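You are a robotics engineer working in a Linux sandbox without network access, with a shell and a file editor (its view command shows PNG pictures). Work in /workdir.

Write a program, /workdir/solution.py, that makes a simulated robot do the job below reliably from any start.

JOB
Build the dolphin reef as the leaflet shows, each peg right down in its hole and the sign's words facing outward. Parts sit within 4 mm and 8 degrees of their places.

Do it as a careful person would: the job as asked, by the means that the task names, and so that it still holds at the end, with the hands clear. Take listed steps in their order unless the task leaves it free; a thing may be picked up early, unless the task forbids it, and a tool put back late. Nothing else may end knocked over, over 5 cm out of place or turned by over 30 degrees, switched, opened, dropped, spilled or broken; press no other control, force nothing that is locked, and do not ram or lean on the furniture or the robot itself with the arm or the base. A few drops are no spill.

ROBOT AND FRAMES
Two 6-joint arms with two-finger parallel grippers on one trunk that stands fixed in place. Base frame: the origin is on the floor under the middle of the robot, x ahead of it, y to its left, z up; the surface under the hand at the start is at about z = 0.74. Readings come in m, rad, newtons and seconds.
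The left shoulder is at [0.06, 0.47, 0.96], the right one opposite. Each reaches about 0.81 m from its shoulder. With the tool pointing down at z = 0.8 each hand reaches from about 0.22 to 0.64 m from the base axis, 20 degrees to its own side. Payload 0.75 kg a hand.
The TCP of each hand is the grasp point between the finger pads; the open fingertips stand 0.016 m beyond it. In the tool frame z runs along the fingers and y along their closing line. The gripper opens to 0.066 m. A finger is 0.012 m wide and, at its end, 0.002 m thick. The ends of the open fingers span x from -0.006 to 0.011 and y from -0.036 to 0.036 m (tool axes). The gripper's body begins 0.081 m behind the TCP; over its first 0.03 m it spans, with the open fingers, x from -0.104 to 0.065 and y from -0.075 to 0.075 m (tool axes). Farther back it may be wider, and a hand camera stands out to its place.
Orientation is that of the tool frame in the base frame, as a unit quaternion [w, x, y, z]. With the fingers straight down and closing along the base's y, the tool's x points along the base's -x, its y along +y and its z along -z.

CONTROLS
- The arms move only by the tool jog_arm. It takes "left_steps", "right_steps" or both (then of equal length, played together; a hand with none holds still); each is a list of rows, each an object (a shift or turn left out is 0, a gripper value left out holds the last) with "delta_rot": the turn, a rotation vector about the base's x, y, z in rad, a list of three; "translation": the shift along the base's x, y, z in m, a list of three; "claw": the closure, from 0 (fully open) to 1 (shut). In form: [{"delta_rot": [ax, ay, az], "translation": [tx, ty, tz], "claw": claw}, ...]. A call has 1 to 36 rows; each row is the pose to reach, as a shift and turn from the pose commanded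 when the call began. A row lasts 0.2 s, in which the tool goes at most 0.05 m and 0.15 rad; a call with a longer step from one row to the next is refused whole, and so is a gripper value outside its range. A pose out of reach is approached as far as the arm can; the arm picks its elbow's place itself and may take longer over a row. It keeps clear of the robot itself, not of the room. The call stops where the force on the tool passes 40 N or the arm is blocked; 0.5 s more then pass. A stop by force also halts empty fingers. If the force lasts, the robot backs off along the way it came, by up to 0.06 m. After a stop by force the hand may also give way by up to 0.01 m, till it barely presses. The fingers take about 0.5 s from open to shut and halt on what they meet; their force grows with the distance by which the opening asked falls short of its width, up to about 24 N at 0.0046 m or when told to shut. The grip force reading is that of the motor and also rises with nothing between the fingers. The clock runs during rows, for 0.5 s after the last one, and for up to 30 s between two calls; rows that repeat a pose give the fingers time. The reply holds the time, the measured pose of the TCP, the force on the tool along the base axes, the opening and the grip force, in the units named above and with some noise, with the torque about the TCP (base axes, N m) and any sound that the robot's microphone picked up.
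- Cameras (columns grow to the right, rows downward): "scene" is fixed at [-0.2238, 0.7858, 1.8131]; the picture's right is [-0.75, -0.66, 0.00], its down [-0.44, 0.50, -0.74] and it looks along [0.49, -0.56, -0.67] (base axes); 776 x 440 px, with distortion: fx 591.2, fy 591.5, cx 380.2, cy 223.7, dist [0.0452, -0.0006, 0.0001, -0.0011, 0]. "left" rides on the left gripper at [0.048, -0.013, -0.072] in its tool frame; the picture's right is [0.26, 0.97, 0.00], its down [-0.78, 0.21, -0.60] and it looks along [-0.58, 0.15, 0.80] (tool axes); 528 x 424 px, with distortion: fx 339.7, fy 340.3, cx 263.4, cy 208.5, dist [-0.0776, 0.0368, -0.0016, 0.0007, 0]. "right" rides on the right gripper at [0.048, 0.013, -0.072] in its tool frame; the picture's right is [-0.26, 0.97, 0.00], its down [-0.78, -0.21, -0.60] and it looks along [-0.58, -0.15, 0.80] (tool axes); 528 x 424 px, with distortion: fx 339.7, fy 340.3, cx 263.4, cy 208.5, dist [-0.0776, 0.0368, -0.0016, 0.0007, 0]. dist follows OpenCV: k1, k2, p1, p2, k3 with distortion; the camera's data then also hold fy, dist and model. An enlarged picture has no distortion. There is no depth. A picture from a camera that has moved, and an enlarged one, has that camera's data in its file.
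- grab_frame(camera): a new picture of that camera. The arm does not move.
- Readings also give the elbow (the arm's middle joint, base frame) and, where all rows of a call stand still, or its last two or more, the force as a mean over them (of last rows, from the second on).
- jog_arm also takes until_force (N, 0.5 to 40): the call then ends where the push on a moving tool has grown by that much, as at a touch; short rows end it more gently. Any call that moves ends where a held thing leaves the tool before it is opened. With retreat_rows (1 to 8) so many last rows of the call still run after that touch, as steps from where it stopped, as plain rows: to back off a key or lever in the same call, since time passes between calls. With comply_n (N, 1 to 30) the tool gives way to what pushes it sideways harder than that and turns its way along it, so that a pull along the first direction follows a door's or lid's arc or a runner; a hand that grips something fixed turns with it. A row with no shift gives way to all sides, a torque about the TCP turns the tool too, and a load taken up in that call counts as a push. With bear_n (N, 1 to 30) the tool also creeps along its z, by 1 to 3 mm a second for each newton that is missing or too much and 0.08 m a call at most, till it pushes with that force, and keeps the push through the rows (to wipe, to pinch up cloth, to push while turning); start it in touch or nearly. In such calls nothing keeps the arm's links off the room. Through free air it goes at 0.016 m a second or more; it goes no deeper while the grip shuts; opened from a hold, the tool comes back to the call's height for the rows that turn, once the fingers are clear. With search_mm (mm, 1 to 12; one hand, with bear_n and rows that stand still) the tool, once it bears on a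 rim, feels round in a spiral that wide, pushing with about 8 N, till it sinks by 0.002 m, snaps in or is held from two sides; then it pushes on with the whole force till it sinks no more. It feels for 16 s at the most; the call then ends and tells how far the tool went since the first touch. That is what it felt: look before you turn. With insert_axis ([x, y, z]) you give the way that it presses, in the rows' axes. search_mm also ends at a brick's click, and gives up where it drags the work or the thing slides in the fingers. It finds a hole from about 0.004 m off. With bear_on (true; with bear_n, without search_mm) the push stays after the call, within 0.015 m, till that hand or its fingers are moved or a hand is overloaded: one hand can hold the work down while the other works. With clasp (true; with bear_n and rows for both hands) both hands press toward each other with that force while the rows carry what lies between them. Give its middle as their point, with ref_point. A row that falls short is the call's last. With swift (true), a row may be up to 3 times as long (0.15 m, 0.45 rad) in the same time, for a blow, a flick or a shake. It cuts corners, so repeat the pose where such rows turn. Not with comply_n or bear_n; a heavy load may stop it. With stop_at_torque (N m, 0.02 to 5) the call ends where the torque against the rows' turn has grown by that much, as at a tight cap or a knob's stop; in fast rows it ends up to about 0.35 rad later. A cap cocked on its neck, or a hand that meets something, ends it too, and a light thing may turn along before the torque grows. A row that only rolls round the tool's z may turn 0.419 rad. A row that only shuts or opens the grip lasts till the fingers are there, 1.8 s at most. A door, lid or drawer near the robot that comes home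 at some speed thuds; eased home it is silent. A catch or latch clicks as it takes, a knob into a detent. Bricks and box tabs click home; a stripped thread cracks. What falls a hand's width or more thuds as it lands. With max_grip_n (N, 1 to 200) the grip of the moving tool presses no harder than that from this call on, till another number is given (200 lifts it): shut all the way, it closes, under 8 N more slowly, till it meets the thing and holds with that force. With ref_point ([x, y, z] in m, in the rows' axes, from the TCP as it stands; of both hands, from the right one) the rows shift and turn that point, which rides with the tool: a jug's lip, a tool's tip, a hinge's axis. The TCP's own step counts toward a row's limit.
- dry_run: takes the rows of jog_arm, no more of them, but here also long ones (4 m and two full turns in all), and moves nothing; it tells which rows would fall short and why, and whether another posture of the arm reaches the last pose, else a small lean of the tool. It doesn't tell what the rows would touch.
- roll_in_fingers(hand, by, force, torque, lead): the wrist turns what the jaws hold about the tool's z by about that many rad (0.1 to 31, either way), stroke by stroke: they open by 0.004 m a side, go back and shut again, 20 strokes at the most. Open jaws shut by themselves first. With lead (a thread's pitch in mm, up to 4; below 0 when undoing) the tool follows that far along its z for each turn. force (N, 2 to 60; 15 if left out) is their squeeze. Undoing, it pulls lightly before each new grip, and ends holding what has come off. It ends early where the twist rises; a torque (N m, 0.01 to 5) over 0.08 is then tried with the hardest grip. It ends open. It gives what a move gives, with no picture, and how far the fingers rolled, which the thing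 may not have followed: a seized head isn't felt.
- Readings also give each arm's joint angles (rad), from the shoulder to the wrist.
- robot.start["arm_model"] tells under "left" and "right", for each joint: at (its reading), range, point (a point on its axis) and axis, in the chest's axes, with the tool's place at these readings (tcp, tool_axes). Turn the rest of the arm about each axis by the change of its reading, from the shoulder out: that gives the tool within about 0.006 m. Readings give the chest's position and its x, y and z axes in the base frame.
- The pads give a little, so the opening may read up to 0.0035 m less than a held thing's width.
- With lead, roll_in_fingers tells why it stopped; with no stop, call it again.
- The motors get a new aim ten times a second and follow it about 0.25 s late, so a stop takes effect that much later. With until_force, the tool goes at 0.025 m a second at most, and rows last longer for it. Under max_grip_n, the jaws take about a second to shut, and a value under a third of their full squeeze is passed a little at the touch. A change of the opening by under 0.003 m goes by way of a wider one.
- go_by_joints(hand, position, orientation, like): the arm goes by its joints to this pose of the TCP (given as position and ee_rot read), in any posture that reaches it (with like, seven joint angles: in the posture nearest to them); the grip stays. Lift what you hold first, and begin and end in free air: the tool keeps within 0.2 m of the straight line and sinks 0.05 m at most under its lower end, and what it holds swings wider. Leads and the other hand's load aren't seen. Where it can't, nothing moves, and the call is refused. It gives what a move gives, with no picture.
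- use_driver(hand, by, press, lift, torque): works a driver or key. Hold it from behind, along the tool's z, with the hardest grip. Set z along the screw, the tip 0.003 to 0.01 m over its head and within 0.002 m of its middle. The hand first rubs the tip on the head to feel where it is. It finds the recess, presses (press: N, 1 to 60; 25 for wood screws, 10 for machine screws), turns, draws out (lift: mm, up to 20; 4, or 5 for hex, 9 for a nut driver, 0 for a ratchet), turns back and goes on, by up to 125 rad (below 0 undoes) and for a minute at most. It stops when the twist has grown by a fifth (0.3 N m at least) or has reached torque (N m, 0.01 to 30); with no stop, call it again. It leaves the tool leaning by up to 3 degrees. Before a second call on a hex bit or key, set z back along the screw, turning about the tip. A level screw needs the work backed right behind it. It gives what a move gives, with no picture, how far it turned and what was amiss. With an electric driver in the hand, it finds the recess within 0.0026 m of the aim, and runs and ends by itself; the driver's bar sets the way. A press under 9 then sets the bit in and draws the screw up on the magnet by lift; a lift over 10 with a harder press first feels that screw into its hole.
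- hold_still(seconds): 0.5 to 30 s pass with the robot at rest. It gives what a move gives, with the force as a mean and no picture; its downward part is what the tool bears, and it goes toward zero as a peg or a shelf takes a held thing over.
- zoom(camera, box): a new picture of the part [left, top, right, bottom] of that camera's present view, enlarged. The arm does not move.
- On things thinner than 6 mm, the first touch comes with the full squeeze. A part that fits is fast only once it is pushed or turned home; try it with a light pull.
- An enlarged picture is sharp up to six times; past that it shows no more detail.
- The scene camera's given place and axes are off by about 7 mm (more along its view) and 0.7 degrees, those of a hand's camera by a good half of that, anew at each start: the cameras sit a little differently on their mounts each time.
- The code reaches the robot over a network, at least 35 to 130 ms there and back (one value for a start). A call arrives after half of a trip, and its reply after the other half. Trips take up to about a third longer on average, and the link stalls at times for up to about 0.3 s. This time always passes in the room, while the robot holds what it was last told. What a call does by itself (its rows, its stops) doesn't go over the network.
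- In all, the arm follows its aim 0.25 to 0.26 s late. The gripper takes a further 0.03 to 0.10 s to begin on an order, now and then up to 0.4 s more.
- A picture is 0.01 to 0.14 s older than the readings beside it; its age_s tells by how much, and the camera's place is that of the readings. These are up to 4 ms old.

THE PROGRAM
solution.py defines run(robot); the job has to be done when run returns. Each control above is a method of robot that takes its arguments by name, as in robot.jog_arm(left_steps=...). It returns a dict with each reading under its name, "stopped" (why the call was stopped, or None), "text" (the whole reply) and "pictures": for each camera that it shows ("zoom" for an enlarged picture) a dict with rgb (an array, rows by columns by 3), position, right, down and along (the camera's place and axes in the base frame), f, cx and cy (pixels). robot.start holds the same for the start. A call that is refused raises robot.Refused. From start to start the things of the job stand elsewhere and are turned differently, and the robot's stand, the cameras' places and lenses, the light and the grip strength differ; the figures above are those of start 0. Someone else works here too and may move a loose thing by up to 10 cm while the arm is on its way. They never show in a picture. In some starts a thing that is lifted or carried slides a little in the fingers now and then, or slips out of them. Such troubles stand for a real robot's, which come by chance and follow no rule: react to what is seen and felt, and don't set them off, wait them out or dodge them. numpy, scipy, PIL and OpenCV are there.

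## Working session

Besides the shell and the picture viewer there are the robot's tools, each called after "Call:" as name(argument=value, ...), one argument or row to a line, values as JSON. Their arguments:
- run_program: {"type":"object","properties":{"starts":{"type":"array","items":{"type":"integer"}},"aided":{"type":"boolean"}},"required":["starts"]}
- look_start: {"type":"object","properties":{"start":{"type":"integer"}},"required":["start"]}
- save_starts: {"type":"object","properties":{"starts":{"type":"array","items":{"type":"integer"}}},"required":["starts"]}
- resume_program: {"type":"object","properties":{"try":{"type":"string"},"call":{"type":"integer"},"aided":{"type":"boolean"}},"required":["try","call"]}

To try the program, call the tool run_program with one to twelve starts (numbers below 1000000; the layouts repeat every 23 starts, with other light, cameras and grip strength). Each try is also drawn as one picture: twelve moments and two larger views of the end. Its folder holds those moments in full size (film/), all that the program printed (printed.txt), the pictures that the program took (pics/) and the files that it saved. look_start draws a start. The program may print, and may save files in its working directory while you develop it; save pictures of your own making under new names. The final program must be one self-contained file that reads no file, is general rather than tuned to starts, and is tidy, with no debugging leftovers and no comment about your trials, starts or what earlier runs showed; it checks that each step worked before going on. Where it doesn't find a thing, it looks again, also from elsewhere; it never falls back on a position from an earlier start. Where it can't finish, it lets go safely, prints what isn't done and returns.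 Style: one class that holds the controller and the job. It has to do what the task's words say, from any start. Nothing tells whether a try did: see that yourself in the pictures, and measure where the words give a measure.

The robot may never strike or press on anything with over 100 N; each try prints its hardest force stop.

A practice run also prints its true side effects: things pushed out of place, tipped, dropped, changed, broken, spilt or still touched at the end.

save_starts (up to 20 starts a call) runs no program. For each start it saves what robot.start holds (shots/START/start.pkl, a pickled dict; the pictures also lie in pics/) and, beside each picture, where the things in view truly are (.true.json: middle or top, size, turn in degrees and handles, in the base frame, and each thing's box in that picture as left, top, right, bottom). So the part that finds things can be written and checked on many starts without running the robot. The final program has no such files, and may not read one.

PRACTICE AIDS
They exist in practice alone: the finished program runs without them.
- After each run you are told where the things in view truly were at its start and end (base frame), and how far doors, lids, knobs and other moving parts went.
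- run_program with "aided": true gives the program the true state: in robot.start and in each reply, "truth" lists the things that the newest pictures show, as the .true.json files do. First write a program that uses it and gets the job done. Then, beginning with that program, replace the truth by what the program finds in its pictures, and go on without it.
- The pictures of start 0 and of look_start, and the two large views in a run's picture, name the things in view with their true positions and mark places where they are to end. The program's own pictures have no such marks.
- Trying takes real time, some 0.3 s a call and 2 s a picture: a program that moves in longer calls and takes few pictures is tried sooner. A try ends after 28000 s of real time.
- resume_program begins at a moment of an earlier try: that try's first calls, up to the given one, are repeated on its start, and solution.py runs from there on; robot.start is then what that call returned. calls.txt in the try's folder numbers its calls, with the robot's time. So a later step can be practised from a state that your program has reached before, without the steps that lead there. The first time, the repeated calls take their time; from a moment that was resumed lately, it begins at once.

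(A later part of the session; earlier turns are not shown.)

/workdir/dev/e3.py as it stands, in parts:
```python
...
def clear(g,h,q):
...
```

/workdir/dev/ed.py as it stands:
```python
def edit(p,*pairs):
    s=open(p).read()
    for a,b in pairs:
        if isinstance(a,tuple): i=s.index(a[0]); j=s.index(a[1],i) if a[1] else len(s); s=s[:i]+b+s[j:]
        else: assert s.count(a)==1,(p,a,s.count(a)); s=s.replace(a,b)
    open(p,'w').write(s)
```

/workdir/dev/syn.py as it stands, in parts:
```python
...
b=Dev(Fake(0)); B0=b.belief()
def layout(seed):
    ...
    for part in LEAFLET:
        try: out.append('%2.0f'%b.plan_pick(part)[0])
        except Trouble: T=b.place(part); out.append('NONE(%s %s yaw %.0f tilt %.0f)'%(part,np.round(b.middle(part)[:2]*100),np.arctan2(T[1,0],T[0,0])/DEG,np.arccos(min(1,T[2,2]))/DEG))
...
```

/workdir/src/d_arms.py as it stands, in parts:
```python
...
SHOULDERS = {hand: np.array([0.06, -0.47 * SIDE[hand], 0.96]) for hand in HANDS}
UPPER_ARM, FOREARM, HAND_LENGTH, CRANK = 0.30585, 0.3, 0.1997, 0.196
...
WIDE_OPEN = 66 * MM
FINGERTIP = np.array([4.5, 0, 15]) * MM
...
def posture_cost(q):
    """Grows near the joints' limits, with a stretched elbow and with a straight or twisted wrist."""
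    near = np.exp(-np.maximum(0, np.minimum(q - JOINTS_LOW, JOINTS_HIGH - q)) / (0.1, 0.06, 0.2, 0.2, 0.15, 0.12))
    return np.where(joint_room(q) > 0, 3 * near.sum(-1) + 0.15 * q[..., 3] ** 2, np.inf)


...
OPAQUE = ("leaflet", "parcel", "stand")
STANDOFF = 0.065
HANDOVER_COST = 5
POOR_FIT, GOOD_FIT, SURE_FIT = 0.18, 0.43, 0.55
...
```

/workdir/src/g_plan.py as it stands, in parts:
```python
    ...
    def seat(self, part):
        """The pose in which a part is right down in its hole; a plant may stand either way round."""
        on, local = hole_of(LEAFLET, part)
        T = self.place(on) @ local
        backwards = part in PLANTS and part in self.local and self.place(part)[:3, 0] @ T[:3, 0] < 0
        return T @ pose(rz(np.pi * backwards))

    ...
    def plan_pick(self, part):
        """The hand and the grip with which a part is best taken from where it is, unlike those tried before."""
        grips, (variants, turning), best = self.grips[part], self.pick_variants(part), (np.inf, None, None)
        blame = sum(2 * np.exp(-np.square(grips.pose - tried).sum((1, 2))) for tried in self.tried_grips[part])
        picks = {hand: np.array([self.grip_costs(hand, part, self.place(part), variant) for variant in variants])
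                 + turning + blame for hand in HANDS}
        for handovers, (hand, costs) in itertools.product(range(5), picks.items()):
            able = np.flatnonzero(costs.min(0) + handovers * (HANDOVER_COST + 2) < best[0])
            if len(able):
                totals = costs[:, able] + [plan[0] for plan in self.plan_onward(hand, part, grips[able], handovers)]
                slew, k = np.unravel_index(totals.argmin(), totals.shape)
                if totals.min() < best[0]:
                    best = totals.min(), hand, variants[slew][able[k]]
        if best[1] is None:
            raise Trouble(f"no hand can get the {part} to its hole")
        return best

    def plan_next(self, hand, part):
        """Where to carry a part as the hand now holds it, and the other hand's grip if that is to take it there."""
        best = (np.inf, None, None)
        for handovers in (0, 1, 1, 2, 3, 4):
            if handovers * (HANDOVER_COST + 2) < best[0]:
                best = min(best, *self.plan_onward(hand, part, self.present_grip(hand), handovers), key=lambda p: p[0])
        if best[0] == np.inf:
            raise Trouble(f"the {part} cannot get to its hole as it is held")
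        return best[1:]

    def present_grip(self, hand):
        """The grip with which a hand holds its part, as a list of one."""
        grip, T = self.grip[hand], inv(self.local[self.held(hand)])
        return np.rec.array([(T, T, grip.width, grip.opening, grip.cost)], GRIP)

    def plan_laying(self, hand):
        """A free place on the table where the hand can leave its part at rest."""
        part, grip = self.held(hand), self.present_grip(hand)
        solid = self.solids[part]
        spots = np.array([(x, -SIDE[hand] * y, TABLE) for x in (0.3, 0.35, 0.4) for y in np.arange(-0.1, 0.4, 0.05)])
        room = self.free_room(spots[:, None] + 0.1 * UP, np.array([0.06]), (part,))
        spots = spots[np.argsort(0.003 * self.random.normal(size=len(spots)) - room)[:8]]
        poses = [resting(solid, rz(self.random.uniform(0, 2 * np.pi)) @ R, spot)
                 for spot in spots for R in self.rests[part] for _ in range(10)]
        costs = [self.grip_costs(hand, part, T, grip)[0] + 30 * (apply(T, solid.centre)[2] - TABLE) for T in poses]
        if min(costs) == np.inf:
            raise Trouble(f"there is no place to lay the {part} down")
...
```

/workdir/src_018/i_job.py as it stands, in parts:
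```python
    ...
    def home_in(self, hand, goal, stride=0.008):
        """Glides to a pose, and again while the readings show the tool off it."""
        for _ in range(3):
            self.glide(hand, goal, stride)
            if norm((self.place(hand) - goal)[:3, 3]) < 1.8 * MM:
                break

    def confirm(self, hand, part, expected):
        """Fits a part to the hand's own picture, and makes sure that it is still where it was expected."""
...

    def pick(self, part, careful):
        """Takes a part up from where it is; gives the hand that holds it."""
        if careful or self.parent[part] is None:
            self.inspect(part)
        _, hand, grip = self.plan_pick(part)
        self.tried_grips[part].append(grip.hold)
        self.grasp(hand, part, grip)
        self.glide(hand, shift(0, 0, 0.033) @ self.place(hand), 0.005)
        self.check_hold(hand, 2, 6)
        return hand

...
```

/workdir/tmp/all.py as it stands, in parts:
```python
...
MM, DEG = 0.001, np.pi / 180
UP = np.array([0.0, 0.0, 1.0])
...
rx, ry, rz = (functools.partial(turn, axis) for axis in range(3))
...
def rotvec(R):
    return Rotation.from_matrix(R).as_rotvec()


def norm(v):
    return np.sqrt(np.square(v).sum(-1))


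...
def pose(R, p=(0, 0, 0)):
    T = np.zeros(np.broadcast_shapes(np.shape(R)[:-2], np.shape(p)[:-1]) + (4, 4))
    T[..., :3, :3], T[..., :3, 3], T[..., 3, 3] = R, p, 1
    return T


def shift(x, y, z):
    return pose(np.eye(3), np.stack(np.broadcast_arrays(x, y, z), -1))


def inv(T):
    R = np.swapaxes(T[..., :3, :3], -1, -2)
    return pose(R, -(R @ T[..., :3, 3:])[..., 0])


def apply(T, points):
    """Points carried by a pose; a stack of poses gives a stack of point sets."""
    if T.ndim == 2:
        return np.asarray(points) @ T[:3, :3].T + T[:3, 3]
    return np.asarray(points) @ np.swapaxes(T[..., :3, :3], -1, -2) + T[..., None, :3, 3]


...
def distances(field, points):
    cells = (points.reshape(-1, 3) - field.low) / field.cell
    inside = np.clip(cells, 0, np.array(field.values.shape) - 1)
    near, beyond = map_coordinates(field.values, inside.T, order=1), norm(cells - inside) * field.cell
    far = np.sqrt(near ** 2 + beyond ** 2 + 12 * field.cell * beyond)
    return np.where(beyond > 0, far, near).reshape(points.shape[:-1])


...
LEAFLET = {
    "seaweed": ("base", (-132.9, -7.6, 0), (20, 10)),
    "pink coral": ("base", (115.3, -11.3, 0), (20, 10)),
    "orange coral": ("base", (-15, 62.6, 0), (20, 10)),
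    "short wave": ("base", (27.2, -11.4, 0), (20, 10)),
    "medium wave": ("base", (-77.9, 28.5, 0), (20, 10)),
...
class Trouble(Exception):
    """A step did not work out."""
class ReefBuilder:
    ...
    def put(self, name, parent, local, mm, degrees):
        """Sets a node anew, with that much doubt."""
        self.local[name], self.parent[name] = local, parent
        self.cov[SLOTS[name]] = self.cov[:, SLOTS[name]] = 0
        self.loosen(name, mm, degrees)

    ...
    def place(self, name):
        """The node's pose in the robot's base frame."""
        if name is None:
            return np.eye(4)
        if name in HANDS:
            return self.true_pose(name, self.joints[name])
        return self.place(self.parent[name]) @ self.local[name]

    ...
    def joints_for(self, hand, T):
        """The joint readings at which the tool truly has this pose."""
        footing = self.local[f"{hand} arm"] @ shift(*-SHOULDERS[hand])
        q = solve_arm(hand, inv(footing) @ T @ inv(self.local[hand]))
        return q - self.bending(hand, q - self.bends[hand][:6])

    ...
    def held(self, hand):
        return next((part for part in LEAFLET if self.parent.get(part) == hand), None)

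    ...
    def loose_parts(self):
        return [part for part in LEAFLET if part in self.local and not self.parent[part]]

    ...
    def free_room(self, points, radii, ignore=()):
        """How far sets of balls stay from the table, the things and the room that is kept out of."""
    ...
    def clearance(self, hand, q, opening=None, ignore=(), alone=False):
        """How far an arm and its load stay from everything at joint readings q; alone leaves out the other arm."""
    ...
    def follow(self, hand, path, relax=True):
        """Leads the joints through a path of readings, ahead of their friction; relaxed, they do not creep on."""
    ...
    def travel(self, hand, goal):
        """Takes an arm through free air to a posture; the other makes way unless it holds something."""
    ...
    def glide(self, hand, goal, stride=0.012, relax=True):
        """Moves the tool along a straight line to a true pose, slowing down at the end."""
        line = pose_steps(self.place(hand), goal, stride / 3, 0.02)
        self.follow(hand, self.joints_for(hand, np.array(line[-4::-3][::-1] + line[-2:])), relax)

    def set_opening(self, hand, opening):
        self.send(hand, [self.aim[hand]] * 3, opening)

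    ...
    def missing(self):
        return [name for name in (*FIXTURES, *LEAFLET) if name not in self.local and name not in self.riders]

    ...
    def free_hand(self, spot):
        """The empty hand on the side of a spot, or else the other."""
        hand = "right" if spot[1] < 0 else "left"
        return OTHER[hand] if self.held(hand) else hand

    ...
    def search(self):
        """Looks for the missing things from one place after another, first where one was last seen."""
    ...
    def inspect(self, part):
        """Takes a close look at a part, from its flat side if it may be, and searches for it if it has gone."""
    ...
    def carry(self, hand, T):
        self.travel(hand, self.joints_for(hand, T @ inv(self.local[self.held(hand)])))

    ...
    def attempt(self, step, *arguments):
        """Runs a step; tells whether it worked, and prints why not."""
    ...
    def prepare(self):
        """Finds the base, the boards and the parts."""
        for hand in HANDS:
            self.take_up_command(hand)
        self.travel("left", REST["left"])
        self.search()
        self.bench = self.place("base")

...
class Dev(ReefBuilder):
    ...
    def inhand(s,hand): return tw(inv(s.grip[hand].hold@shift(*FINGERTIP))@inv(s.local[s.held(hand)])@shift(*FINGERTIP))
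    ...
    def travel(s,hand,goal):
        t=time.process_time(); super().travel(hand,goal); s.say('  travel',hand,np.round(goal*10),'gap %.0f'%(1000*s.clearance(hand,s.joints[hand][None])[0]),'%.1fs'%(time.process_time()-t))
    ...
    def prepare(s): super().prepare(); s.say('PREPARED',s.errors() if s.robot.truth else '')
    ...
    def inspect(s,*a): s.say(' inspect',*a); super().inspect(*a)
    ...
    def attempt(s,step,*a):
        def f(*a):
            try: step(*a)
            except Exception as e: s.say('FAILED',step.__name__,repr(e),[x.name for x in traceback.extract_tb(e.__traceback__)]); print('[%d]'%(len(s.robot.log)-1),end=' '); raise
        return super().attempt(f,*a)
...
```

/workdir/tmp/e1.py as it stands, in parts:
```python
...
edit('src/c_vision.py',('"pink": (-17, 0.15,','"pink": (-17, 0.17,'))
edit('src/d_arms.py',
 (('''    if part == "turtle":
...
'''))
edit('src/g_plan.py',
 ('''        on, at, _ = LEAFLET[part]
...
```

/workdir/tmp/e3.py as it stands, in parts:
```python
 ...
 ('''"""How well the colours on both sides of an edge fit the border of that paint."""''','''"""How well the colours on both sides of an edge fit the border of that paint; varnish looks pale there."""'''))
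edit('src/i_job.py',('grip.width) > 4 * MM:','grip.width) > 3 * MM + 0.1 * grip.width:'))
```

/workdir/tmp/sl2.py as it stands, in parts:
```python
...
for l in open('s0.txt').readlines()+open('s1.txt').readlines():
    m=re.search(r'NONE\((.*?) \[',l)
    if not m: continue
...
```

```bash
cd /workdir && cat > tmp/e.py <<'E'
from ed import edit
edit('src/g_plan.py',
('''        if best[1] is None:
            raise Trouble(f"no hand can get the {part} to its hole")
        return best
''','''        return best

    def plan_nudge(self, hand, part, count=3000):
        """A push that leaves a loose part easier to take: the tool's way in the part's frame, and the part's pose."""
        T, middle, radius = self.place(part), self.middle(part), self.solids[part].radius
        middle[2] = apply(T, self.corners[part])[:, 2].min() + 9 * MM
        reach = middle - SHOULDERS[hand]
        heading, lever, bearing, lean, roll = self.random.uniform(-1, 1, (5, count))
        tracks = pose(rz(np.pi * heading), middle) @ shift(0, radius * lever, 0)
        lines, ways = apply(tracks, np.outer(np.linspace(-radius, radius, 50), (1, 0, 0))), tracks[:, :3, 0]
        inside = distances(self.fields[part], apply(inv(T), lines)) < 0
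        touches = lines[np.arange(count), inside.argmax(1)]
        R = rz(np.arctan2(reach[1], reach[0]) + 0.6 * bearing) @ ry(2.5 + 0.45 * lean) @ rz(1.6 * roll)
        tools = pose(R, touches + np.multiply.outer((-0.025, -0.025, 0, NUDGE, NUDGE), ways)) @ shift(*-FINGERTIP)
        tools[::4] = tools[::4] @ shift(0, 0, -STANDOFF)
        spins = np.cross(touches - middle, NUDGE * ways)[:, 2] / (norm(touches - middle) ** 2 + 0.4 * radius ** 2)
        after = pose(rz(spins), touches + NUDGE * ways) @ shift(*-touches.T) @ T
        q, best = self.joints_for(hand, tools), (np.inf, None)
        for k in np.flatnonzero(inside.any(1) & np.isfinite(posture_cost(q).max(0))):
            corners, grips = apply(after[k], self.corners[part]), after[k] @ self.grips[part].pose
            if min(self.clearance(hand, q[:2, k], 0).min(), self.clearance(hand, q[2:, k], 0, (part,)).min()) > 2 * MM:
                wrists = apply(grips[grips[:, 2, 2] < -0.6], -HAND_LENGTH * UP[None])
                room = self.free_room(np.array([corners, corners + 0.03 * UP]), 0, (part,))
                best = min(best, (norm(wrists - SHOULDERS[hand]).min() - room @ (3, 1), k))
        if best[1] is None:
            raise Trouble(f"no hand can get at the {part}")
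        return inv(T) @ tools[:, best[1]], after[best[1]]
'''))
edit('src/d_arms.py',('STANDOFF = 0.065\n','STANDOFF, NUDGE = 0.065, 0.035\n'))
edit('src/i_job.py',
(('    def pick(self','        self.tried_grips[part].append'),'''    def nudge(self, part):
        """Pushes a loose part round a little with the shut fingertips."""
        hand, expected = self.free_hand(self.middle(part)), self.place(part)
        (above, start, _, end, away), after = self.plan_nudge(hand, part)
        self.travel(hand, self.joints_for(hand, expected @ above))
        self.confirm(hand, part, expected)
        self.set_opening(hand, 0)
        self.home_in(hand, self.place(part) @ start)
        self.glide(hand, self.place(part) @ end, 0.004, relax=False)
        self.glide(hand, self.place(part) @ away)
        self.put(part, None, after, 4, 5)

    def pick(self, part, careful):
        """Takes a part up from where it is; gives the hand that holds it."""
        if careful or not self.parent[part]:
            self.inspect(part)
        _, hand, grip = self.plan_pick(part)
        if hand is None:
            if not self.parent[part]:
                self.nudge(part)
            raise Trouble(f"no hand could take the {part} as it was")
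'''))
edit('dev/syn.py',("try: out.append('%2.0f'%b.plan_pick(part)[0])","""try:
            for k in range(6):
                c=b.plan_pick(part)[0]
                if c<np.inf: break
                b.put(part,None,b.plan_nudge(b.free_hand(b.middle(part)),part)[1],1,1)
            else: raise Trouble()
            out.append('N'*k+'%2.0f'%c)"""))
E
./py tmp/e.py; cat > tmp/sl3.py <<'E'
from syn import *
import re
for l in open('s0.txt').readlines()+open('s1.txt').readlines():
    m=re.search(r'NONE\((.*?) \[',l)
    if not m: continue
    layout(int(l.split()[0])); part=m.group(1)
    for p in LEAFLET:
        if p==part: break
        seat(p)
    o=[]
    for k in range(5):
        c,h,g=b.plan_pick(part)
        if h: o.append('OK %.0f'%c); break
        t=time.time()
        try: w,A=b.plan_nudge(b.free_hand(b.middle(part)),part)
        except Trouble: o.append('stuck'); break
        m0=b.middle(part); sp=rotvec((A@inv(b.place(part)))[:3,:3])[2]/DEG; b.put(part,None,A,1,1); o.append('%s %.0f (%.0fs)'%(np.round((b.middle(part)-m0)[:2]*1000),sp,time.time()-t))
    if k or not h: print(l.split()[0],l[m.start()+5:l.index(')')],*o,flush=True)
E
./py tmp/sl3.py
```

```text
70 seaweed [74. 36.] yaw 68 tilt 90 [-21.   2.] 36 (4s) [-28. -19.] 9 (6s) OK 7
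84 short wave [76. 27.] yaw 141 tilt 0 stuck
92 short wave [73. 39.] yaw 1 tilt 90 [-10. -10.] 38 (5s) OK 11
98 short wave [76. 26.] yaw 133 tilt 0 stuck
114 short wave [72. 23.] yaw 4 tilt 90 [-10. -10.] 38 (2s) OK 10
118 short wave [76. 24.] yaw 29 tilt 0 stuck
120 seaweed [76. 25.] yaw -101 tilt 90 stuck
142 medium wave [75. 21.] yaw -62 tilt 90 [-3. 11.] -26 (1s) OK 13
43 seaweed [76. 35.] yaw 169 tilt 90 [ -6. -20.] 31 (1s) OK 12
131 short wave [71. 25.] yaw -40 tilt 90 [ 7. 18.] -35 (6s) OK 10
139 turtle [ 70. -31.] yaw 105 tilt 0 stuck
145 short wave [76. 28.] yaw -21 tilt 0 stuck
```

```bash
cd /workdir && cat > tmp/e.py <<'E'
from ed import edit
edit('src/g_plan.py',
('heading, lever, bearing, lean, roll = self.random.uniform(-1, 1, (5, count))','heading, lever, bearing, lean, roll, lead = self.random.uniform(-1, 1, (6, count))'),
('''        tools = pose(R, touches + np.multiply.outer((-0.025, -0.025, 0, NUDGE, NUDGE), ways)) @ shift(*-FINGERTIP)
''','''        starts, ends = touches - (0.04 + 0.02 * lead[:, None]) * ways, touches + NUDGE * ways
        tools = pose(R, np.array([starts, starts, touches, ends, ends])) @ shift(*-FINGERTIP)
'''),
('after = pose(rz(spins), touches + NUDGE * ways)','after = pose(rz(spins), ends)'))
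E
./py tmp/e.py; ./py tmp/sl3.py; cat > dev/nudge.py <<'E'
def main(b):
    b.prepare()
    def brief(p): T=b.place(p); return np.r_[b.middle(p)*1000,np.arctan2(T[1,2],T[0,2])/DEG]
    for p in [p for p in b.loose_parts() if abs(b.place(p)[2,2])<0.1][:1]:
        b.inspect(p)
        for _ in range(2):
            a=brief(p); b.nudge(p); c=brief(p); b.inspect(p); print(p,'nudge',a,'->',c,'seen',brief(p))
        pv=b.pick_variants
        for keep in ((3,7),(4,8),(3,7),(4,8)):
            def forced(part):
                v,c=pv(part); c[[k for k in range(len(c)) if k not in keep]]=np.inf; return v,c
            b.pick_variants=forced
            ok=b.attempt(b.pick,p,True); h=b.parent.get(p); print(keep,ok,b.inhand(h) if h else '')
            b.attempt(b.recover,False)
E
./mk nudge
```

```text
70 seaweed [74. 36.] yaw 68 tilt 90 [-21.  -3.] 33 (4s) OK 8
84 short wave [76. 27.] yaw 141 tilt 0 stuck
92 short wave [73. 39.] yaw 1 tilt 90 [-18.  -4.] 38 (5s) OK 10
98 short wave [76. 26.] yaw 133 tilt 0 stuck
114 short wave [72. 23.] yaw 4 tilt 90 [-10. -10.] 38 (2s) OK 10
118 short wave [76. 24.] yaw 29 tilt 0 stuck
120 seaweed [76. 25.] yaw -101 tilt 90 stuck
142 medium wave [75. 21.] yaw -62 tilt 90 [ 9. 12.] -26 (1s) OK 13
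43 seaweed [76. 35.] yaw 169 tilt 90 [  9. -17.] 37 (1s) [ -8. -26.] 27 (1s) OK 10
131 short wave [71. 25.] yaw -40 tilt 90 [10. 18.] -34 (3s) OK 10
139 turtle [ 70. -31.] yaw 105 tilt 0 stuck
145 short wave [76. 28.] yaw -21 tilt 0 stuck
2087 solution.py
```

Call:
run_program(
  starts=[18,5],
  aided=true,
)

```text
start 18: the program ran to its end; ended at 372 s after 187 calls; force stops 0; side effects: none; picture: runs/019_start18/film.png
truly, at the start (base frame, m): orange coral middle [0.439, 0.28, 0.779], turned -85.0 degrees; pink coral middle [0.448, 0.18, 0.774], turned -85.0 degrees; green seaweed middle [0.686, 0.169, 0.781], turned -155.0 degrees; tall wave middle [0.728, 0.293, 0.749], turned -74.0 degrees; medium wave middle [0.434, 0.403, 0.792], turned 111.0 degrees; short wave middle [0.639, 0.41, 0.775], turned 73.0 degrees; pegged turtle middle [0.458, -0.566, 0.759], turned 131.0 degrees; title sign middle [0.501, -0.324, 0.766], turned -85.0 degrees; large leaping dolphin middle [0.68, -0.355, 0.804], turned -85.0 degrees; medium leaping dolphin middle [0.591, -0.314, 0.802], turned -85.0 degrees; small leaping dolphin middle [0.603, -0.443, 0.798], turned -85.0 degrees; side fin middle [0.464, 0.652, 0.748], turned -90.0 degrees; reef base middle [0.548, -0.058, 0.761], turned -90.0 degrees; side fin middle [0.459, 0.567, 0.748], turned -90.0 degrees; hinge pin middle [0.578, 0.626, 0.761], turned -90.0 degrees; drying board middle [0.592, -0.374, 0.764], turned -85.0 degrees
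truly, at the end (base frame, m): orange coral middle [0.433, 0.278, 0.779], turned -83.0 degrees; pink coral middle [0.445, 0.179, 0.774], turned -83.0 degrees; green seaweed middle [0.686, 0.169, 0.781], turned -155.0 degrees; tall wave middle [0.298, -0.099, 0.749], turned -88.0 degrees; medium wave middle [0.434, 0.403, 0.792], turned 111.0 degrees; short wave middle [0.65, 0.428, 0.775], turned 111.0 degrees; pegged turtle middle [0.458, -0.566, 0.759], turned 131.0 degrees; title sign middle [0.501, -0.324, 0.766], turned -85.0 degrees; large leaping dolphin middle [0.68, -0.355, 0.804], turned -85.0 degrees; medium leaping dolphin middle [0.591, -0.314, 0.802], turned -85.0 degrees; small leaping dolphin middle [0.603, -0.443, 0.798], turned -85.0 degrees; reef base middle [0.548, -0.058, 0.761], turned -90.0 degrees; hammer snout middle [0.459, 0.484, 0.747], turned -84.0 degrees; drying board middle [0.592, -0.374, 0.764], turned -85.0 degrees; drying board middle [0.524, 0.239, 0.75], turned -83.0 degrees; side fin middle [0.459, 0.567, 0.748], turned -90.0 degrees
tall wave nudge [733.4 290.1 748.6  16.1] -> [715.6 308.6 748.6  -4.1] seen [711.7 323.2 749.4   2.4]
tall wave nudge [711.7 323.2 749.4   2.4] -> [689.1 343.8 749.4 -12.9] seen [700.3 355.9 747.9   6.5]
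(3, 7) True [-2.9  0.4 -0.4 -1.5  0.1  1.1]
(4, 8) True [-4.7 -0.4  1.1 -1.1 -0.1 -1.1]
(3, 7) True [-0.   0.2  0.2 -0.8  0.1 -0.2]
(4, 8) True [-5.1 -0.4  0.6 -0.3 -0.1 -1.5]

real 454 s, cpu 99 s

start 5: the program ran to its end; ended at 300 s after 149 calls; force stops 0; side effects: none; picture: runs/019_start5/film.png
truly, at the start (base frame, m): orange coral middle [0.463, 0.294, 0.779], turned -93.0 degrees; pink coral middle [0.459, 0.194, 0.774], turned -93.0 degrees; green seaweed middle [0.365, 0.345, 0.781], turned -145.0 degrees; tall wave middle [0.56, 0.434, 0.78], turned 95.0 degrees; medium wave middle [0.302, 0.261, 0.792], turned 116.0 degrees; short wave middle [0.666, 0.393, 0.749], turned -13.0 degrees; pegged turtle middle [0.299, -0.449, 0.759], turned 98.0 degrees; title sign middle [0.414, -0.303, 0.766], turned -92.0 degrees; large leaping dolphin middle [0.588, -0.356, 0.804], turned -92.0 degrees; medium leaping dolphin middle [0.504, -0.304, 0.802], turned -92.0 degrees; small leaping dolphin middle [0.5, -0.433, 0.798], turned -92.0 degrees; drying board middle [0.497, -0.364, 0.764], turned -92.0 degrees; drying board middle [0.546, 0.241, 0.75], turned -93.0 degrees; reef base middle [0.548, -0.058, 0.761], turned -90.0 degrees
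truly, at the end (base frame, m): orange coral middle [0.463, 0.294, 0.779], turned -93.0 degrees; pink coral middle [0.459, 0.194, 0.774], turned -93.0 degrees; green seaweed middle [0.365, 0.345, 0.781], turned -145.0 degrees; tall wave middle [0.565, 0.434, 0.78], turned 91.0 degrees; medium wave middle [0.302, 0.261, 0.792], turned 116.0 degrees; short wave middle [0.355, 0.131, 0.749], turned -30.0 degrees; pegged turtle middle [0.299, -0.449, 0.759], turned 98.0 degrees; title sign middle [0.414, -0.303, 0.766], turned -92.0 degrees; large leaping dolphin middle [0.588, -0.356, 0.804], turned -92.0 degrees; medium leaping dolphin middle [0.504, -0.304, 0.802], turned -92.0 degrees; small leaping dolphin middle [0.5, -0.433, 0.798], turned -92.0 degrees; drying board middle [0.546, 0.241, 0.75], turned -93.0 degrees; reef base middle [0.548, -0.058, 0.761], turned -90.0 degrees; hammer snout middle [0.459, 0.484, 0.747], turned -84.0 degrees; side fin middle [0.459, 0.567, 0.748], turned -90.0 degrees; drying board middle [0.497, -0.364, 0.764], turned -92.0 degrees
short wave nudge [661.6 395.8 748.6  77. ] -> [643.  403.8 748.6  41. ] seen [620.2 414.5 748.3  65.2]
short wave nudge [620.2 414.5 748.3  65.2] -> [625.6 402.3 748.3  29.9] seen [613.1 407.  748.8  55.2]
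[76] Trouble: the left hand has no good hold of the short wave.
(3, 7) False 
(4, 8) True [  5.2  -4.5   0.7   3.2  -0.8 -32.2]
(3, 7) True [ 2.3 -3.7 -0.6  1.8 -0.1 38.1]
(4, 8) True [ 0.5  0.   0.1 -0.   0.1 -0. ]

real 388 s, cpu 102 s
```

```bash
cd /workdir && grep -H "left the tool\|slipped" runs/*/dev.txt | cut -c1-330; grep -c "not where it was expected" runs/*/dev.txt | grep -v ":0"
```

```text
runs/015_start126/dev.txt:[103 201s] FAILED next_part Trouble('the right arm was stopped: stopped in row 12 (right hand): the held thing left the tool; the commanded pose is now the measured one') ['f', 'next_part', 'install', 'install', 'insert', 'carry', 'travel', 'travel', 'follow', 'send']
runs/018_start158/dev.txt:[105 226s] FAILED next_part Trouble('the left arm was stopped: stopped in row 13 (left hand): the held thing left the tool; the commanded pose is now the measured one') ['f', 'next_part', 'install', 'install', 'hand_over', 'carry', 'travel', 'travel', 'follow', 'send']
runs/014_start4/dev.txt:1
runs/015_start115/dev.txt:9
runs/015_start118/dev.txt:3
runs/015_start126/dev.txt:2
runs/016_start141/dev.txt:2
runs/016_start144/dev.txt:1
runs/016_start146/dev.txt:1
```

```bash
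cd /workdir && cat > tmp/e.py <<'E'
from ed import edit
edit('src/g_plan.py',
(('        inside = distances(','        R = rz(np.arctan2(reach'),'''        gaps = distances(self.fields[part], apply(inv(T), lines))
        touches = lines[np.arange(count), (gaps < 5 * MM).argmax(1)]
        square = distances(self.fields[part], apply(inv(T), touches - 10 * MM * ways)) > 12 * MM
'''),
('np.linspace(-radius, radius, 50)','np.arange(-radius - 0.01, radius, 2 * MM)'),
('inside.any(1) & ','square & (gaps.min(1) < 0) & '))
E
./py tmp/e.py; ./py tmp/sl3.py; cat > dev/drop.py <<'E'
def main(b):
    g=np.random.default_rng(int(b.robot.start['left_position'][0]*1e5)); dropped=set(); carry,follow=b.carry,b.follow; st={}
    def c(hand,T):
        p=b.held(hand)
        if p not in dropped and (traceback.extract_stack()[-2].name=='insert' or g.random()<0.5): st['h']=hand
        carry(hand,T)
    def f(hand,path,relax=True):
        if st.get('h')!=hand: return follow(hand,path,relax)
        st.clear(); p=b.held(hand); dropped.add(p); follow(hand,path[:int(g.uniform(0.25,0.9)*len(path))+1],False)
        print('[%d] DROP'%(len(b.robot.log)-1),p,b.middle(p)*100,end='; '); b.set_opening(hand,WIDE_OPEN); b.set_opening(hand,0); raise Trouble('dropped')
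    b.carry,b.follow=c,f
    b.prepare()
    for part in LEAFLET:
        if LEAFLET[part][0] not in b.done+['base']: continue
        for k in range(6):
            if b.attempt(b.next_part,part,k>0): break
            b.attempt(b.recover,k%3<2)
            if k>0 and part in b.missing() and b.brief==last: break
            last=list(b.brief)
        if part not in b.done:
            print('GAVE UP',part); b.attempt(b.recover,False)
            if part not in b.local: b.riders[part]=('none',np.eye(4))
    b.attempt(b.withdraw)
E
./mk drop
```

```text
70 seaweed [74. 36.] yaw 68 tilt 90 [-19. -14.] 33 (3s) OK 9
84 short wave [76. 27.] yaw 141 tilt 0 stuck
92 short wave [73. 39.] yaw 1 tilt 90 [-14. -15.] 27 (5s) OK 12
98 short wave [76. 26.] yaw 133 tilt 0 stuck
114 short wave [72. 23.] yaw 4 tilt 90 [-12. -16.] 28 (1s) OK 11
118 short wave [76. 24.] yaw 29 tilt 0 stuck
120 seaweed [76. 25.] yaw -101 tilt 90 stuck
142 medium wave [75. 21.] yaw -62 tilt 90 [23. 15.] -15 (0s) [13. 14.] -21 (0s) OK 15
43 seaweed [76. 35.] yaw 169 tilt 90 [ 10. -13.] 37 (1s) [ -8. -10.] 31 (0s) OK 10
131 short wave [71. 25.] yaw -40 tilt 90 [ 9. 19.] -26 (2s) OK 11
139 turtle [ 70. -31.] yaw 105 tilt 0 stuck
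145 short wave [76. 28.] yaw -21 tilt 0 stuck
2097 solution.py
```

Call:
run_program(
  starts=[162,165,171,174],
  aided=true,
)

```text
start 162: the program ran to its end; ended at 2151 s after 1183 calls; force stops 0; side effects: none; picture: runs/020_start162/film.png
truly, at the start (base frame, m): orange coral middle [0.455, 0.363, 0.779], turned -94.0 degrees; pink coral middle [0.448, 0.263, 0.774], turned -94.0 degrees; green seaweed middle [0.364, 0.279, 0.781], turned -57.0 degrees; tall wave middle [0.365, 0.058, 0.809], turned -71.0 degrees; medium wave middle [0.714, 0.302, 0.792], turned -110.0 degrees; short wave middle [0.669, 0.187, 0.775], turned 172.0 degrees; pegged turtle middle [0.304, -0.399, 0.759], turned -50.0 degrees; title sign middle [0.501, -0.25, 0.766], turned -95.0 degrees; large leaping dolphin middle [0.671, -0.314, 0.804], turned -95.0 degrees; medium leaping dolphin middle [0.59, -0.256, 0.802], turned -95.0 degrees; small leaping dolphin middle [0.579, -0.385, 0.798], turned -95.0 degrees; reef base middle [0.548, -0.008, 0.761], turned -90.0 degrees; drying board middle [0.537, 0.308, 0.75], turned -94.0 degrees; drying board middle [0.58, -0.316, 0.764], turned -95.0 degrees
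truly, at the end (base frame, m): orange coral middle [0.611, 0.007, 0.801], turned -89.0 degrees; pink coral middle [0.537, -0.123, 0.796], turned -90.0 degrees; green seaweed middle [0.541, 0.125, 0.81], turned 90.0 degrees; tall wave middle [0.683, -0.067, 0.749], turned 175.0 degrees; medium wave middle [0.577, 0.07, 0.822], turned -91.0 degrees; short wave middle [0.537, -0.035, 0.804], turned -91.0 degrees; pegged turtle middle [0.499, 0.056, 0.788], turned -90.0 degrees; title sign middle [0.479, -0.045, 0.788], turned -90.0 degrees; large leaping dolphin middle [0.671, -0.314, 0.804], turned -95.0 degrees; medium leaping dolphin middle [0.577, 0.078, 0.888], turned -91.0 degrees; small leaping dolphin middle [0.566, -0.062, 0.796], turned 156.0 degrees; hammer snout middle [0.459, 0.535, 0.747], turned -84.0 degrees; drying board middle [0.536, 0.308, 0.75], turned -94.0 degrees; drying board middle [0.581, -0.315, 0.764], turned -95.0 degrees
[38] DROP seaweed [40.1 24.  86.3]; [40] Trouble: dropped.
[131] DROP pink coral [39.8 21.3 89.9]; [133] Trouble: dropped.
[203] DROP orange coral [48.9 18.4 87.6]; [205] Trouble: dropped.
[306] DROP short wave [38.5 -6.  85.2]; [308] Trouble: dropped.
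[367] DROP medium wave [67.3 25.5 90.6]; [369] Trouble: dropped.
[401] Trouble: the medium wave is not where it was expected.
[414] Trouble: the medium wave is not where it was expected.
[476] DROP tall wave [58.1 -7.4 97. ]; [478] Trouble: dropped.
[488] Trouble: no hand can get at the tall wave.
[494] Trouble: no hand can get at the tall wave.
[500] Trouble: no hand can get at the tall wave.
[506] Trouble: no hand can get at the tall wave.
[512] Trouble: no hand can get at the tall wave.
GAVE UP tall wave
[529] DROP sign [48.3 -7.5 87.4]; [531] Trouble: dropped.
[711] Trouble: no hand can get at the sign.
[717] Trouble: no hand can get at the sign.
[917] DROP turtle [47.5  5.1 91.9]; [919] Trouble: dropped.
[1028] DROP small dolphin [55.9 -6.6 87.9]; [1030] Trouble: dropped.
[1049] Trouble: no hand could take the small dolphin as it was.
[1065] Trouble: no hand could take the small dolphin as it was.
[1079] Trouble: no hand can get at the small dolphin.
[1088] Trouble: the small dolphin is not where it was expected.
[1097] Trouble: no hand can get at the small dolphin.
GAVE UP small dolphin
[1115] DROP medium dolphin [56.5  2.7 95.1]; [1117] Trouble: dropped.
sea 1 l p0 29s | sea 15 lrl p2 139s | pincor 8 l p0 32s | pincor 8 lr p1 95s | oracor 8 l p0 23s | oracor 20 lr p1 100s | showav 15 lr p0 71s | showav 7 r p1 56s | medwav 4 l p0 33s | medwav 30 lr p0 53s | medwav 0 r p0 28s | medwav 10 l p1 75s | talwav 2 r p0 43s | talwav inf  p0 4s | talwav inf  p0 2s | talwav inf  p0 1s | talwav inf  p0 1s | talwav inf  p0 1s | sig 0 r p0 24s | sig inf  p0 203s | sig inf  p0 6s | sig 10 rl p1 280s | tur 5 r p0 50s | tur 4 l p2 80s | smadol 0 r p0 26s | smadol inf  p0 36s | smadol inf  p0 38s | smadol inf  p0 15s | smadol inf  p0 18s | smadol inf  p0 6s | meddol 5 r p0 24s | meddol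 10 rl p1 103s
real 2627 s, cpu 580 s

start 165: the program ran to its end; ended at 1991 s after 1055 calls; force stops 0; side effects: none; picture: runs/020_start165/film.png
truly, at the start (base frame, m): orange coral middle [0.464, 0.231, 0.779], turned -88.0 degrees; pink coral middle [0.468, 0.131, 0.774], turned -88.0 degrees; green seaweed middle [0.57, 0.34, 0.781], turned -33.0 degrees; tall wave middle [0.29, 0.075, 0.809], turned 43.0 degrees; medium wave middle [0.396, -0.026, 0.792], turned -122.0 degrees; short wave middle [0.727, 0.293, 0.775], turned -13.0 degrees; pegged turtle middle [0.264, -0.206, 0.759], turned 53.0 degrees; title sign middle [0.482, -0.406, 0.766], turned -90.0 degrees; large leaping dolphin middle [0.657, -0.455, 0.804], turned -90.0 degrees; medium leaping dolphin middle [0.572, -0.405, 0.802], turned -90.0 degrees; small leaping dolphin middle [0.571, -0.534, 0.798], turned -90.0 degrees; reef base middle [0.548, -0.108, 0.761], turned -90.0 degrees; drying board middle [0.551, 0.184, 0.75], turned -88.0 degrees; drying board middle [0.567, -0.465, 0.764], turned -90.0 degrees
truly, at the end (base frame, m): orange coral middle [0.611, -0.093, 0.801], turned -90.0 degrees; pink coral middle [0.537, -0.223, 0.796], turned 90.0 degrees; green seaweed middle [0.541, 0.025, 0.81], turned -90.0 degrees; tall wave middle [0.727, -0.178, 0.762], turned 8.0 degrees; medium wave middle [0.577, -0.03, 0.822], turned -90.0 degrees; short wave middle [0.537, -0.135, 0.804], turned -90.0 degrees; pegged turtle middle [0.499, -0.044, 0.788], turned -86.0 degrees; title sign middle [0.479, -0.145, 0.788], turned -90.0 degrees; large leaping dolphin middle [0.657, -0.456, 0.804], turned -91.0 degrees; medium leaping dolphin middle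 [0.577, -0.022, 0.888], turned -90.0 degrees; small leaping dolphin middle [0.537, -0.128, 0.85], turned -91.0 degrees; hammer snout middle [0.459, 0.434, 0.747], turned -84.0 degrees; side fin middle [0.459, 0.517, 0.748], turned -90.0 degrees; side fin middle [0.464, 0.602, 0.748], turned -90.0 degrees; hinge pin middle [0.578, 0.444, 0.761], turned -90.0 degrees; hinge pin middle [0.578, 0.488, 0.761], turned -90.0 degrees
[39] DROP seaweed [56.1  5.3 85.6]; [41] Trouble: dropped.
[164] Trouble: the peg of the seaweed does not go into its hole.
[232] DROP pink coral [ 43.2 -17.6  82.9]; [234] Trouble: dropped.
[302] DROP orange coral [38.2 -0.5 93.8]; [304] Trouble: dropped.
[325] Trouble: the left arm was stopped: stopped in row 10 (left hand): the held thing left the tool; the commanded pose is now the measured one.
[362] Trouble: the orange coral is not where it was expected.
[383] Trouble: the left hand has no good hold of the orange coral.
[481] DROP short wave [ 45.  -13.5  83.9]; [483] Trouble: dropped.
[546] DROP medium wave [47.7 -2.3 89.3]; [548] Trouble: dropped.
[610] DROP tall wave [ 57.2 -17.9  97.2]; [612] Trouble: dropped.
[677] Trouble: cannot find the tall wave.
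GAVE UP tall wave
[693] DROP sign [ 47.5 -15.2  86.2]; [695] Trouble: dropped.
[800] DROP turtle [49.3 -7.1 87.7]; [802] Trouble: dropped.
[915] DROP small dolphin [ 59.3 -38.4  87.4]; [917] Trouble: dropped.
[960] Trouble: the left arm cannot reach that far.
[1011] DROP medium dolphin [ 60.7 -28.3  86.7]; [1013] Trouble: dropped.
sea 2 l p0 36s | sea 0 r p9 182s | sea 0 l p1 66s | pincor 8 lr p0 64s | pincor 6 r p1 64s | oracor 9 lr p0 56s | oracor 11 l p0 34s | oracor 11 lr p0 76s | oracor 12 l p0 24s | oracor 12 lr p2 108s | showav 9 lr p0 79s | showav 4 r p1 75s | medwav 5 r p0 34s | medwav 5 r p1 65s | talwav 2 r p0 53s | sig 0 r p0 20s | sig 17 rlr p1 136s | tur 1 r p0 47s | tur 13 rl p1 113s | smadol 0 r p0 27s | smadol 16 rl p0 101s | smadol 0 r p1 59s | meddol 1 r p0 31s | meddol 9 r p1 57s
real 2306 s, cpu 328 s

start 171: the program ran to its end; ended at 1966 s after 1084 calls; force stops 0; side effects: none; picture: runs/020_start171/film.png
truly, at the start (base frame, m): orange coral middle [0.454, 0.3, 0.779], turned -90.0 degrees; pink coral middle [0.454, 0.2, 0.774], turned -90.0 degrees; green seaweed middle [0.507, 0.421, 0.781], turned 131.0 degrees; tall wave middle [0.673, 0.348, 0.809], turned 91.0 degrees; medium wave middle [0.4, 0.142, 0.792], turned 102.0 degrees; short wave middle [0.364, 0.331, 0.775], turned -77.0 degrees; pegged turtle middle [0.338, -0.031, 0.759], turned 117.0 degrees; title sign middle [0.418, -0.346, 0.766], turned -98.0 degrees; large leaping dolphin middle [0.585, -0.417, 0.804], turned -98.0 degrees; medium leaping dolphin middle [0.508, -0.356, 0.802], turned -98.0 degrees; small leaping dolphin middle [0.49, -0.485, 0.798], turned -98.0 degrees; reef base middle [0.548, -0.058, 0.761], turned -90.0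 degrees
truly, at the end (base frame, m): orange coral middle [0.611, -0.043, 0.801], turned -90.0 degrees; pink coral middle [0.537, -0.173, 0.796], turned 90.0 degrees; green seaweed middle [0.541, 0.075, 0.81], turned 90.0 degrees; tall wave middle [0.604, -0.123, 0.838], turned -90.0 degrees; medium wave middle [0.577, 0.02, 0.822], turned -90.0 degrees; short wave middle [0.537, -0.085, 0.804], turned -90.0 degrees; pegged turtle middle [0.499, 0.006, 0.788], turned -90.0 degrees; title sign middle [0.479, -0.095, 0.788], turned -90.0 degrees; large leaping dolphin middle [0.604, -0.113, 0.923], turned -91.0 degrees; medium leaping dolphin middle [0.578, 0.028, 0.888], turned -91.0 degrees; small leaping dolphin middle [0.537, -0.078, 0.85], turned -90.0 degrees; hammer snout middle [0.459, 0.485, 0.747], turned -84.0 degrees; drying board middle [0.495, -0.415, 0.764], turned -98.0 degrees; side fin middle [0.459, 0.567, 0.748], turned -90.0 degrees; side fin middle [0.464, 0.652, 0.748], turned -90.0 degrees; small back fin middle [0.632, 0.52, 0.772], turned -90.0 degrees
[35] DROP seaweed [52.8 14.  89.8]; [37] Trouble: dropped.
[93] DROP pink coral [39.  17.  89.4]; [95] Trouble: dropped.
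[162] DROP orange coral [38.5  8.3 90.1]; [164] Trouble: dropped.
[324] Trouble: the peg of the orange coral does not go into its hole.
[413] DROP short wave [53.1 -8.8 84.1]; [415] Trouble: dropped.
[471] DROP medium wave [54.5  2.2 94.7]; [473] Trouble: dropped.
[567] DROP tall wave [42.2 -4.5 95.1]; [569] Trouble: dropped.
[634] DROP sign [ 47.7 -20.5  85.1]; [636] Trouble: dropped.
[739] DROP turtle [43.8 -0.4 82.9]; [741] Trouble: dropped.
[758] Trouble: the left hand has no good hold of the turtle.
[823] DROP small dolphin [ 53.9 -40.4  88.7]; [825] Trouble: dropped.
[888] DROP medium dolphin [ 55.  -16.9  93.7]; [890] Trouble: dropped.
[910] Trouble: the right hand has no good hold of the medium dolphin.
[930] Trouble: the right hand has no good hold of the medium dolphin.
[956] Trouble: the left arm cannot reach that far.
[1007] DROP large dolphin [ 60.5 -14.1  97.8]; [1009] Trouble: dropped.
sea 1 l p0 37s | sea 5 l p1 58s | pincor 8 l p0 39s | pincor 9 lr p1 79s | oracor 11 l p0 33s | oracor 14 lr p9 237s | oracor 0 lr p1 94s | showav 8 lr p0 74s | showav 1 r p1 50s | medwav 9 l p0 48s | medwav 12 rl p1 100s | talwav 10 lr p0 66s | talwav 14 lr p1 81s | sig 1 r p0 27s | sig 13 rl p1 122s | tur 2 r p0 43s | tur 9 l p0 29s | tur 9 lr p1 88s | smadol 1 r p0 23s | smadol 7 r p2 71s | meddol 3 r p0 33s | meddol 15 r p0 27s | meddol 16 r p0 30s | meddol 17 rl p0 43s | meddol 0 l p1 61s | lardol 1 r p0 30s | lardol 15 rlr p1 140s
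real 2303 s, cpu 301 s

start 174: the program ran to its end; ended at 1666 s after 880 calls; force stops 0; side effects: none; picture: runs/020_start174/film.png
truly, at the start (base frame, m): orange coral middle [0.437, 0.333, 0.779], turned -87.0 degrees; pink coral middle [0.441, 0.233, 0.774], turned -87.0 degrees; green seaweed middle [0.686, 0.24, 0.781], turned 157.0 degrees; tall wave middle [0.578, 0.459, 0.809], turned -48.0 degrees; medium wave middle [0.45, 0.446, 0.792], turned 148.0 degrees; short wave middle [0.391, 0.125, 0.775], turned -104.0 degrees; pegged turtle middle [0.278, -0.021, 0.759], turned 70.0 degrees; title sign middle [0.415, -0.346, 0.766], turned -62.0 degrees; large leaping dolphin middle [0.592, -0.305, 0.804], turned -62.0 degrees; medium leaping dolphin middle [0.494, -0.302, 0.802], turned -62.0 degrees; small leaping dolphin middle [0.555, -0.416, 0.798], turned -62.0 degrees; reef base middle [0.548, -0.008, 0.761], turned -90.0 degrees; drying board middle [0.524, 0.287, 0.75], turned -87.0 degrees; drying board middle [0.518, -0.357, 0.764], turned -62.0 degrees
truly, at the end (base frame, m): orange coral middle [0.612, 0.007, 0.801], turned 90.0 degrees; pink coral middle [0.537, -0.123, 0.796], turned -90.0 degrees; green seaweed middle [0.543, 0.126, 0.81], turned 90.0 degrees; tall wave middle [0.605, -0.073, 0.838], turned -91.0 degrees; medium wave middle [0.579, 0.07, 0.822], turned -90.0 degrees; short wave middle [0.538, -0.034, 0.804], turned -90.0 degrees; pegged turtle middle [0.501, 0.057, 0.788], turned -92.0 degrees; title sign middle [0.48, -0.043, 0.788], turned -91.0 degrees; large leaping dolphin middle [0.605, -0.062, 0.923], turned -92.0 degrees; medium leaping dolphin middle [0.579, 0.078, 0.888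], turned -90.0 degrees; small leaping dolphin middle [0.539, -0.028, 0.85], turned -93.0 degrees; hammer snout middle [0.459, 0.535, 0.747], turned -84.0 degrees; drying board middle [0.519, -0.356, 0.764], turned -62.0 degrees; side fin middle [0.459, 0.617, 0.748], turned -90.0 degrees; hinge pin middle [0.578, 0.544, 0.761], turned -90.0 degrees; drying board middle [0.524, 0.287, 0.75], turned -87.0 degrees
[35] DROP seaweed [55.  13.4 87.5]; [37] Trouble: dropped.
[115] DROP pink coral [39.5 -3.7 89.6]; [117] Trouble: dropped.
[191] DROP orange coral [50.7 16.8 88.4]; [193] Trouble: dropped.
[266] DROP short wave [51.7 -2.  87.2]; [268] Trouble: dropped.
[333] DROP medium wave [53.8 30.2 86.3]; [335] Trouble: dropped.
[387] DROP tall wave [51.1 20.  90.4]; [389] Trouble: dropped.
[458] DROP sign [44.5 -4.7 91.1]; [460] Trouble: dropped.
[526] DROP turtle [43.7  2.6 82.5]; [528] Trouble: dropped.
[600] DROP small dolphin [50.2 -3.  97.6]; [602] Trouble: dropped.
[672] DROP medium dolphin [ 54.1   7.3 101.7]; [674] Trouble: dropped.
[785] DROP large dolphin [58.7 -6.3 99.3]; [787] Trouble: dropped.
sea 1 l p0 48s | sea 4 l p2 72s | pincor 8 lr p0 66s | pincor 10 lr p1 110s | oracor 6 l p0 30s | oracor 14 lr p1 90s | showav 1 r p0 38s | showav 2 r p1 61s | medwav 4 l p0 55s | medwav 6 l p1 53s | talwav 8 l p0 34s | talwav 8 lr p1 87s | sig 0 r p0 34s | sig 0 l p1 62s | tur 3 l p0 56s | tur 4 l p2 91s | smadol 2 r p0 30s | smadol 9 rl p1 107s | meddol 5 r p0 38s | meddol 9 rl p1 101s | lardol 3 r p0 28s | lardol 3 r p1 58s
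real 2017 s, cpu 342 s
```

```bash
cd /workdir && cat dev/pecks.sh; awk -F'[][ ]' '$2>50 && $2<100' runs/020_start165/dev.txt | grep -v "    line \| all " | cut -c1-170 | head -60
```

```text
#!/bin/bash
# run part
awk -v P="$2" '/INSTALL/{p=index($0,"INSTALL " P)} p' runs/$1/dev.txt | awk '/ grasp /{print} /watch_peg/{w=$0; sub(/.*watch_peg /,"",w)} /fit#/{if($5!="all")q=$(NF-6)" "$(NF-7)} /line /{l=$0; sub(/.*line [a-z_]* /,"",l); sub(/ lag.*/,"",l); n++} /move_peg -10/{m=$0; sub(/.*-10.00 /,"",m); h=w; sub(/.*hold/,"",h); print "hold",h,"n",n,"touch",l,"end",m; n=0} /SEATED/{print "final",w}' | sed 's/  */ /g'
[51 107s]   fit#53 r seaweed 0.44 [ 0.5  0.5 -0.6  0.8 -0.3 -0.1]
[51 107s]   agree seaweed 0.43
[55 112s]   fit#56 r seaweed 0.25 [-0.   0.6 -0.   0.2 -0.  -0.1]
[55 112s]   agree seaweed 0.22
[56 114s]   closed 11.00 of 12.00 [ 1.1  0.   0.6 -0.   0.2 -0. ]
[59 118s]   fit#59 r seaweed 0.33 [-0.1  1.2  0.8  1.5 -0.4 -0.1]
[59 118s]   fit#60 r seaweed 0.37 [ 4.   1.1 -2.8  1.5 -3.4 -0.3]
[59 118s]   hold [-1.8 -0.2 -0.6 -1.2 -3.2  0.9] 10.70
[61 125s]   travel left [ 0. -3. 17.  0. 15.  0.] gap 30 0.1s
[62 130s]   travel right [  6.  10.   8.   9.  10. -13.] gap 19 0.1s
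[63 137s]   travel left [ 11.   7.  14. -12.   8.  17.] gap 30 0.1s
[66 138s]   fit#65 r seaweed 0.32 [-0.1  0.8  0.   1.   0.  -0.4]
[66 138s]   fit#66 r seaweed 0.47 [ 15.7   0.5   1.9   0.8 -26.2  -1.4]
[66 138s]   hold [  2.5  -0.1  -6.3  -1.6 -29.4  -0.2] 10.70
[67 142s]    move_peg 7.00 [-0.  -0.1  7.9 -0.1  0.   0.3] [-13.7, -6.8, 2.1]
[69 142s]   agree base 0.81
[69 142s]   agree base 0
[69 142s]   fit#70 l seaweed 0.66 [  5.8   1.5  -4.3   0.9 -13.7  -1.3]
[69 142s]    watch_peg [  9.    0.9   4.2   0.4 -13.6   0.6] hold [  4.1  -0.2 -11.4  -1.5 -43.    0.1]
[70 144s]    move_peg 7.00 [-0.2  0.8 10.2  0.2  0.2 -0.1] [-5.6, -2.8, 0.8]
[70 144s]    line_up [-0.2  0.8 10.2  0.2  0.2 -0.1]
[72 147s]    move_peg -10.00 [-0.5  0.9  1.2  0.   0.6 -0.1] [0.1, 0.0, 7.8]
[73 149s]    move_peg 7.00 [ 0.1 -0.2  8.8 -0.2  0.2  0. ] [-9.1, -6.8, 1.3]
[75 149s]   agree base 0.85
[75 149s]   agree base 0
[75 149s]   fit#74 l seaweed 0.72 [-0.1  0.5 -0.1  0.4 -0.  -1.2]
[75 149s]    watch_peg [ 0.   0.1  8.5 -0.2  0.1  0.2] hold [  3.3  -0.2 -13.5  -1.4 -43.1   0.1]
[75 149s]    line_up [ 0.   0.1  8.5 -0.2  0.1  0.2]
[78 153s]    move_peg -10.00 [-0.4 -0.1  1.4 -0.1  0.8 -0. ] [-18.4, -10.1, 14.3]
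[79 154s]    move_peg 7.00 [ 0.5 -1.1  2.9 -0.   0.1  0. ] [16.3, 9.7, -1.9]
[81 154s]   agree base 0.82
[81 154s]   agree base 0
[81 154s]   fit#78 l seaweed 0.71 [-0.   0.3 -0.   0.3  0.1 -1.2]
[81 154s]    watch_peg [ 0.5 -1.3  2.7 -0.3  0.1  0.1] hold [  3.2  -0.2 -13.8  -1.3 -42.8  -0. ]
[82 156s]    move_peg 7.00 [ 0.2 -0.2  4.2 -0.2  0.  -0. ] [-9.9, -6.1, 1.2]
[82 156s]    line_up [ 0.2 -0.2  4.2 -0.2  0.  -0. ]
[86 165s]    move_peg -10.00 [-1.1  2.1  0.9  0.3  0.5  0. ] [-0.8, -2.4, 7.7]
[87 167s]    move_peg 7.00 [ 0.4 -0.4  7.1  0.   0.2 -0.1] [-11.8, -7.6, 0.8]
[89 175s]   travel left [  4.   8.  12.   9.  11. -17.] gap 30 0.1s
[92 175s]   agree base 0.73
[92 175s]   agree base 0
[92 175s]   fit#84 l seaweed 0.55 [ 0.4 -0.7  0.6  0.6 -0.7 -0.7]
[92 175s]   fit#85 l seaweed 0.55 [ 0.5 -0.7  0.7  0.6 -1.3 -0.6]
[92 175s]    watch_peg [ 0.  -0.4  9.7  0.5 -0.5  0.4] hold [  3.8  -0.1 -13.9  -0.9 -43.5   0.2]
[92 175s]    line_up [ 0.  -0.4  9.7  0.5 -0.5  0.4]
[96 182s]    move_peg -10.00 [-0.7  1.2  2.9  0.   0.7 -0.2] [-11.9, -6.8, 12.9]
[97 183s]    move_peg 7.00 [-1.4  2.   6.5 -0.   0.1 -0.2] [6.6, 1.8, -0.5]
[99 183s]   agree base 0.73
[99 183s]   agree base 0
[99 183s]   fit#89 l seaweed 0.61 [ 0.4  0.4 -0.   0.5 -0.3 -1. ]
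[99 183s]    watch_peg [-0.9  1.9  6.4 -0.  -0.2 -0.4] hold [  3.7  -0.2 -13.9  -1.1 -43.7   0. ]
[99 183s]    line_up [-0.9  1.9  6.4 -0.  -0.2 -0.4]
```

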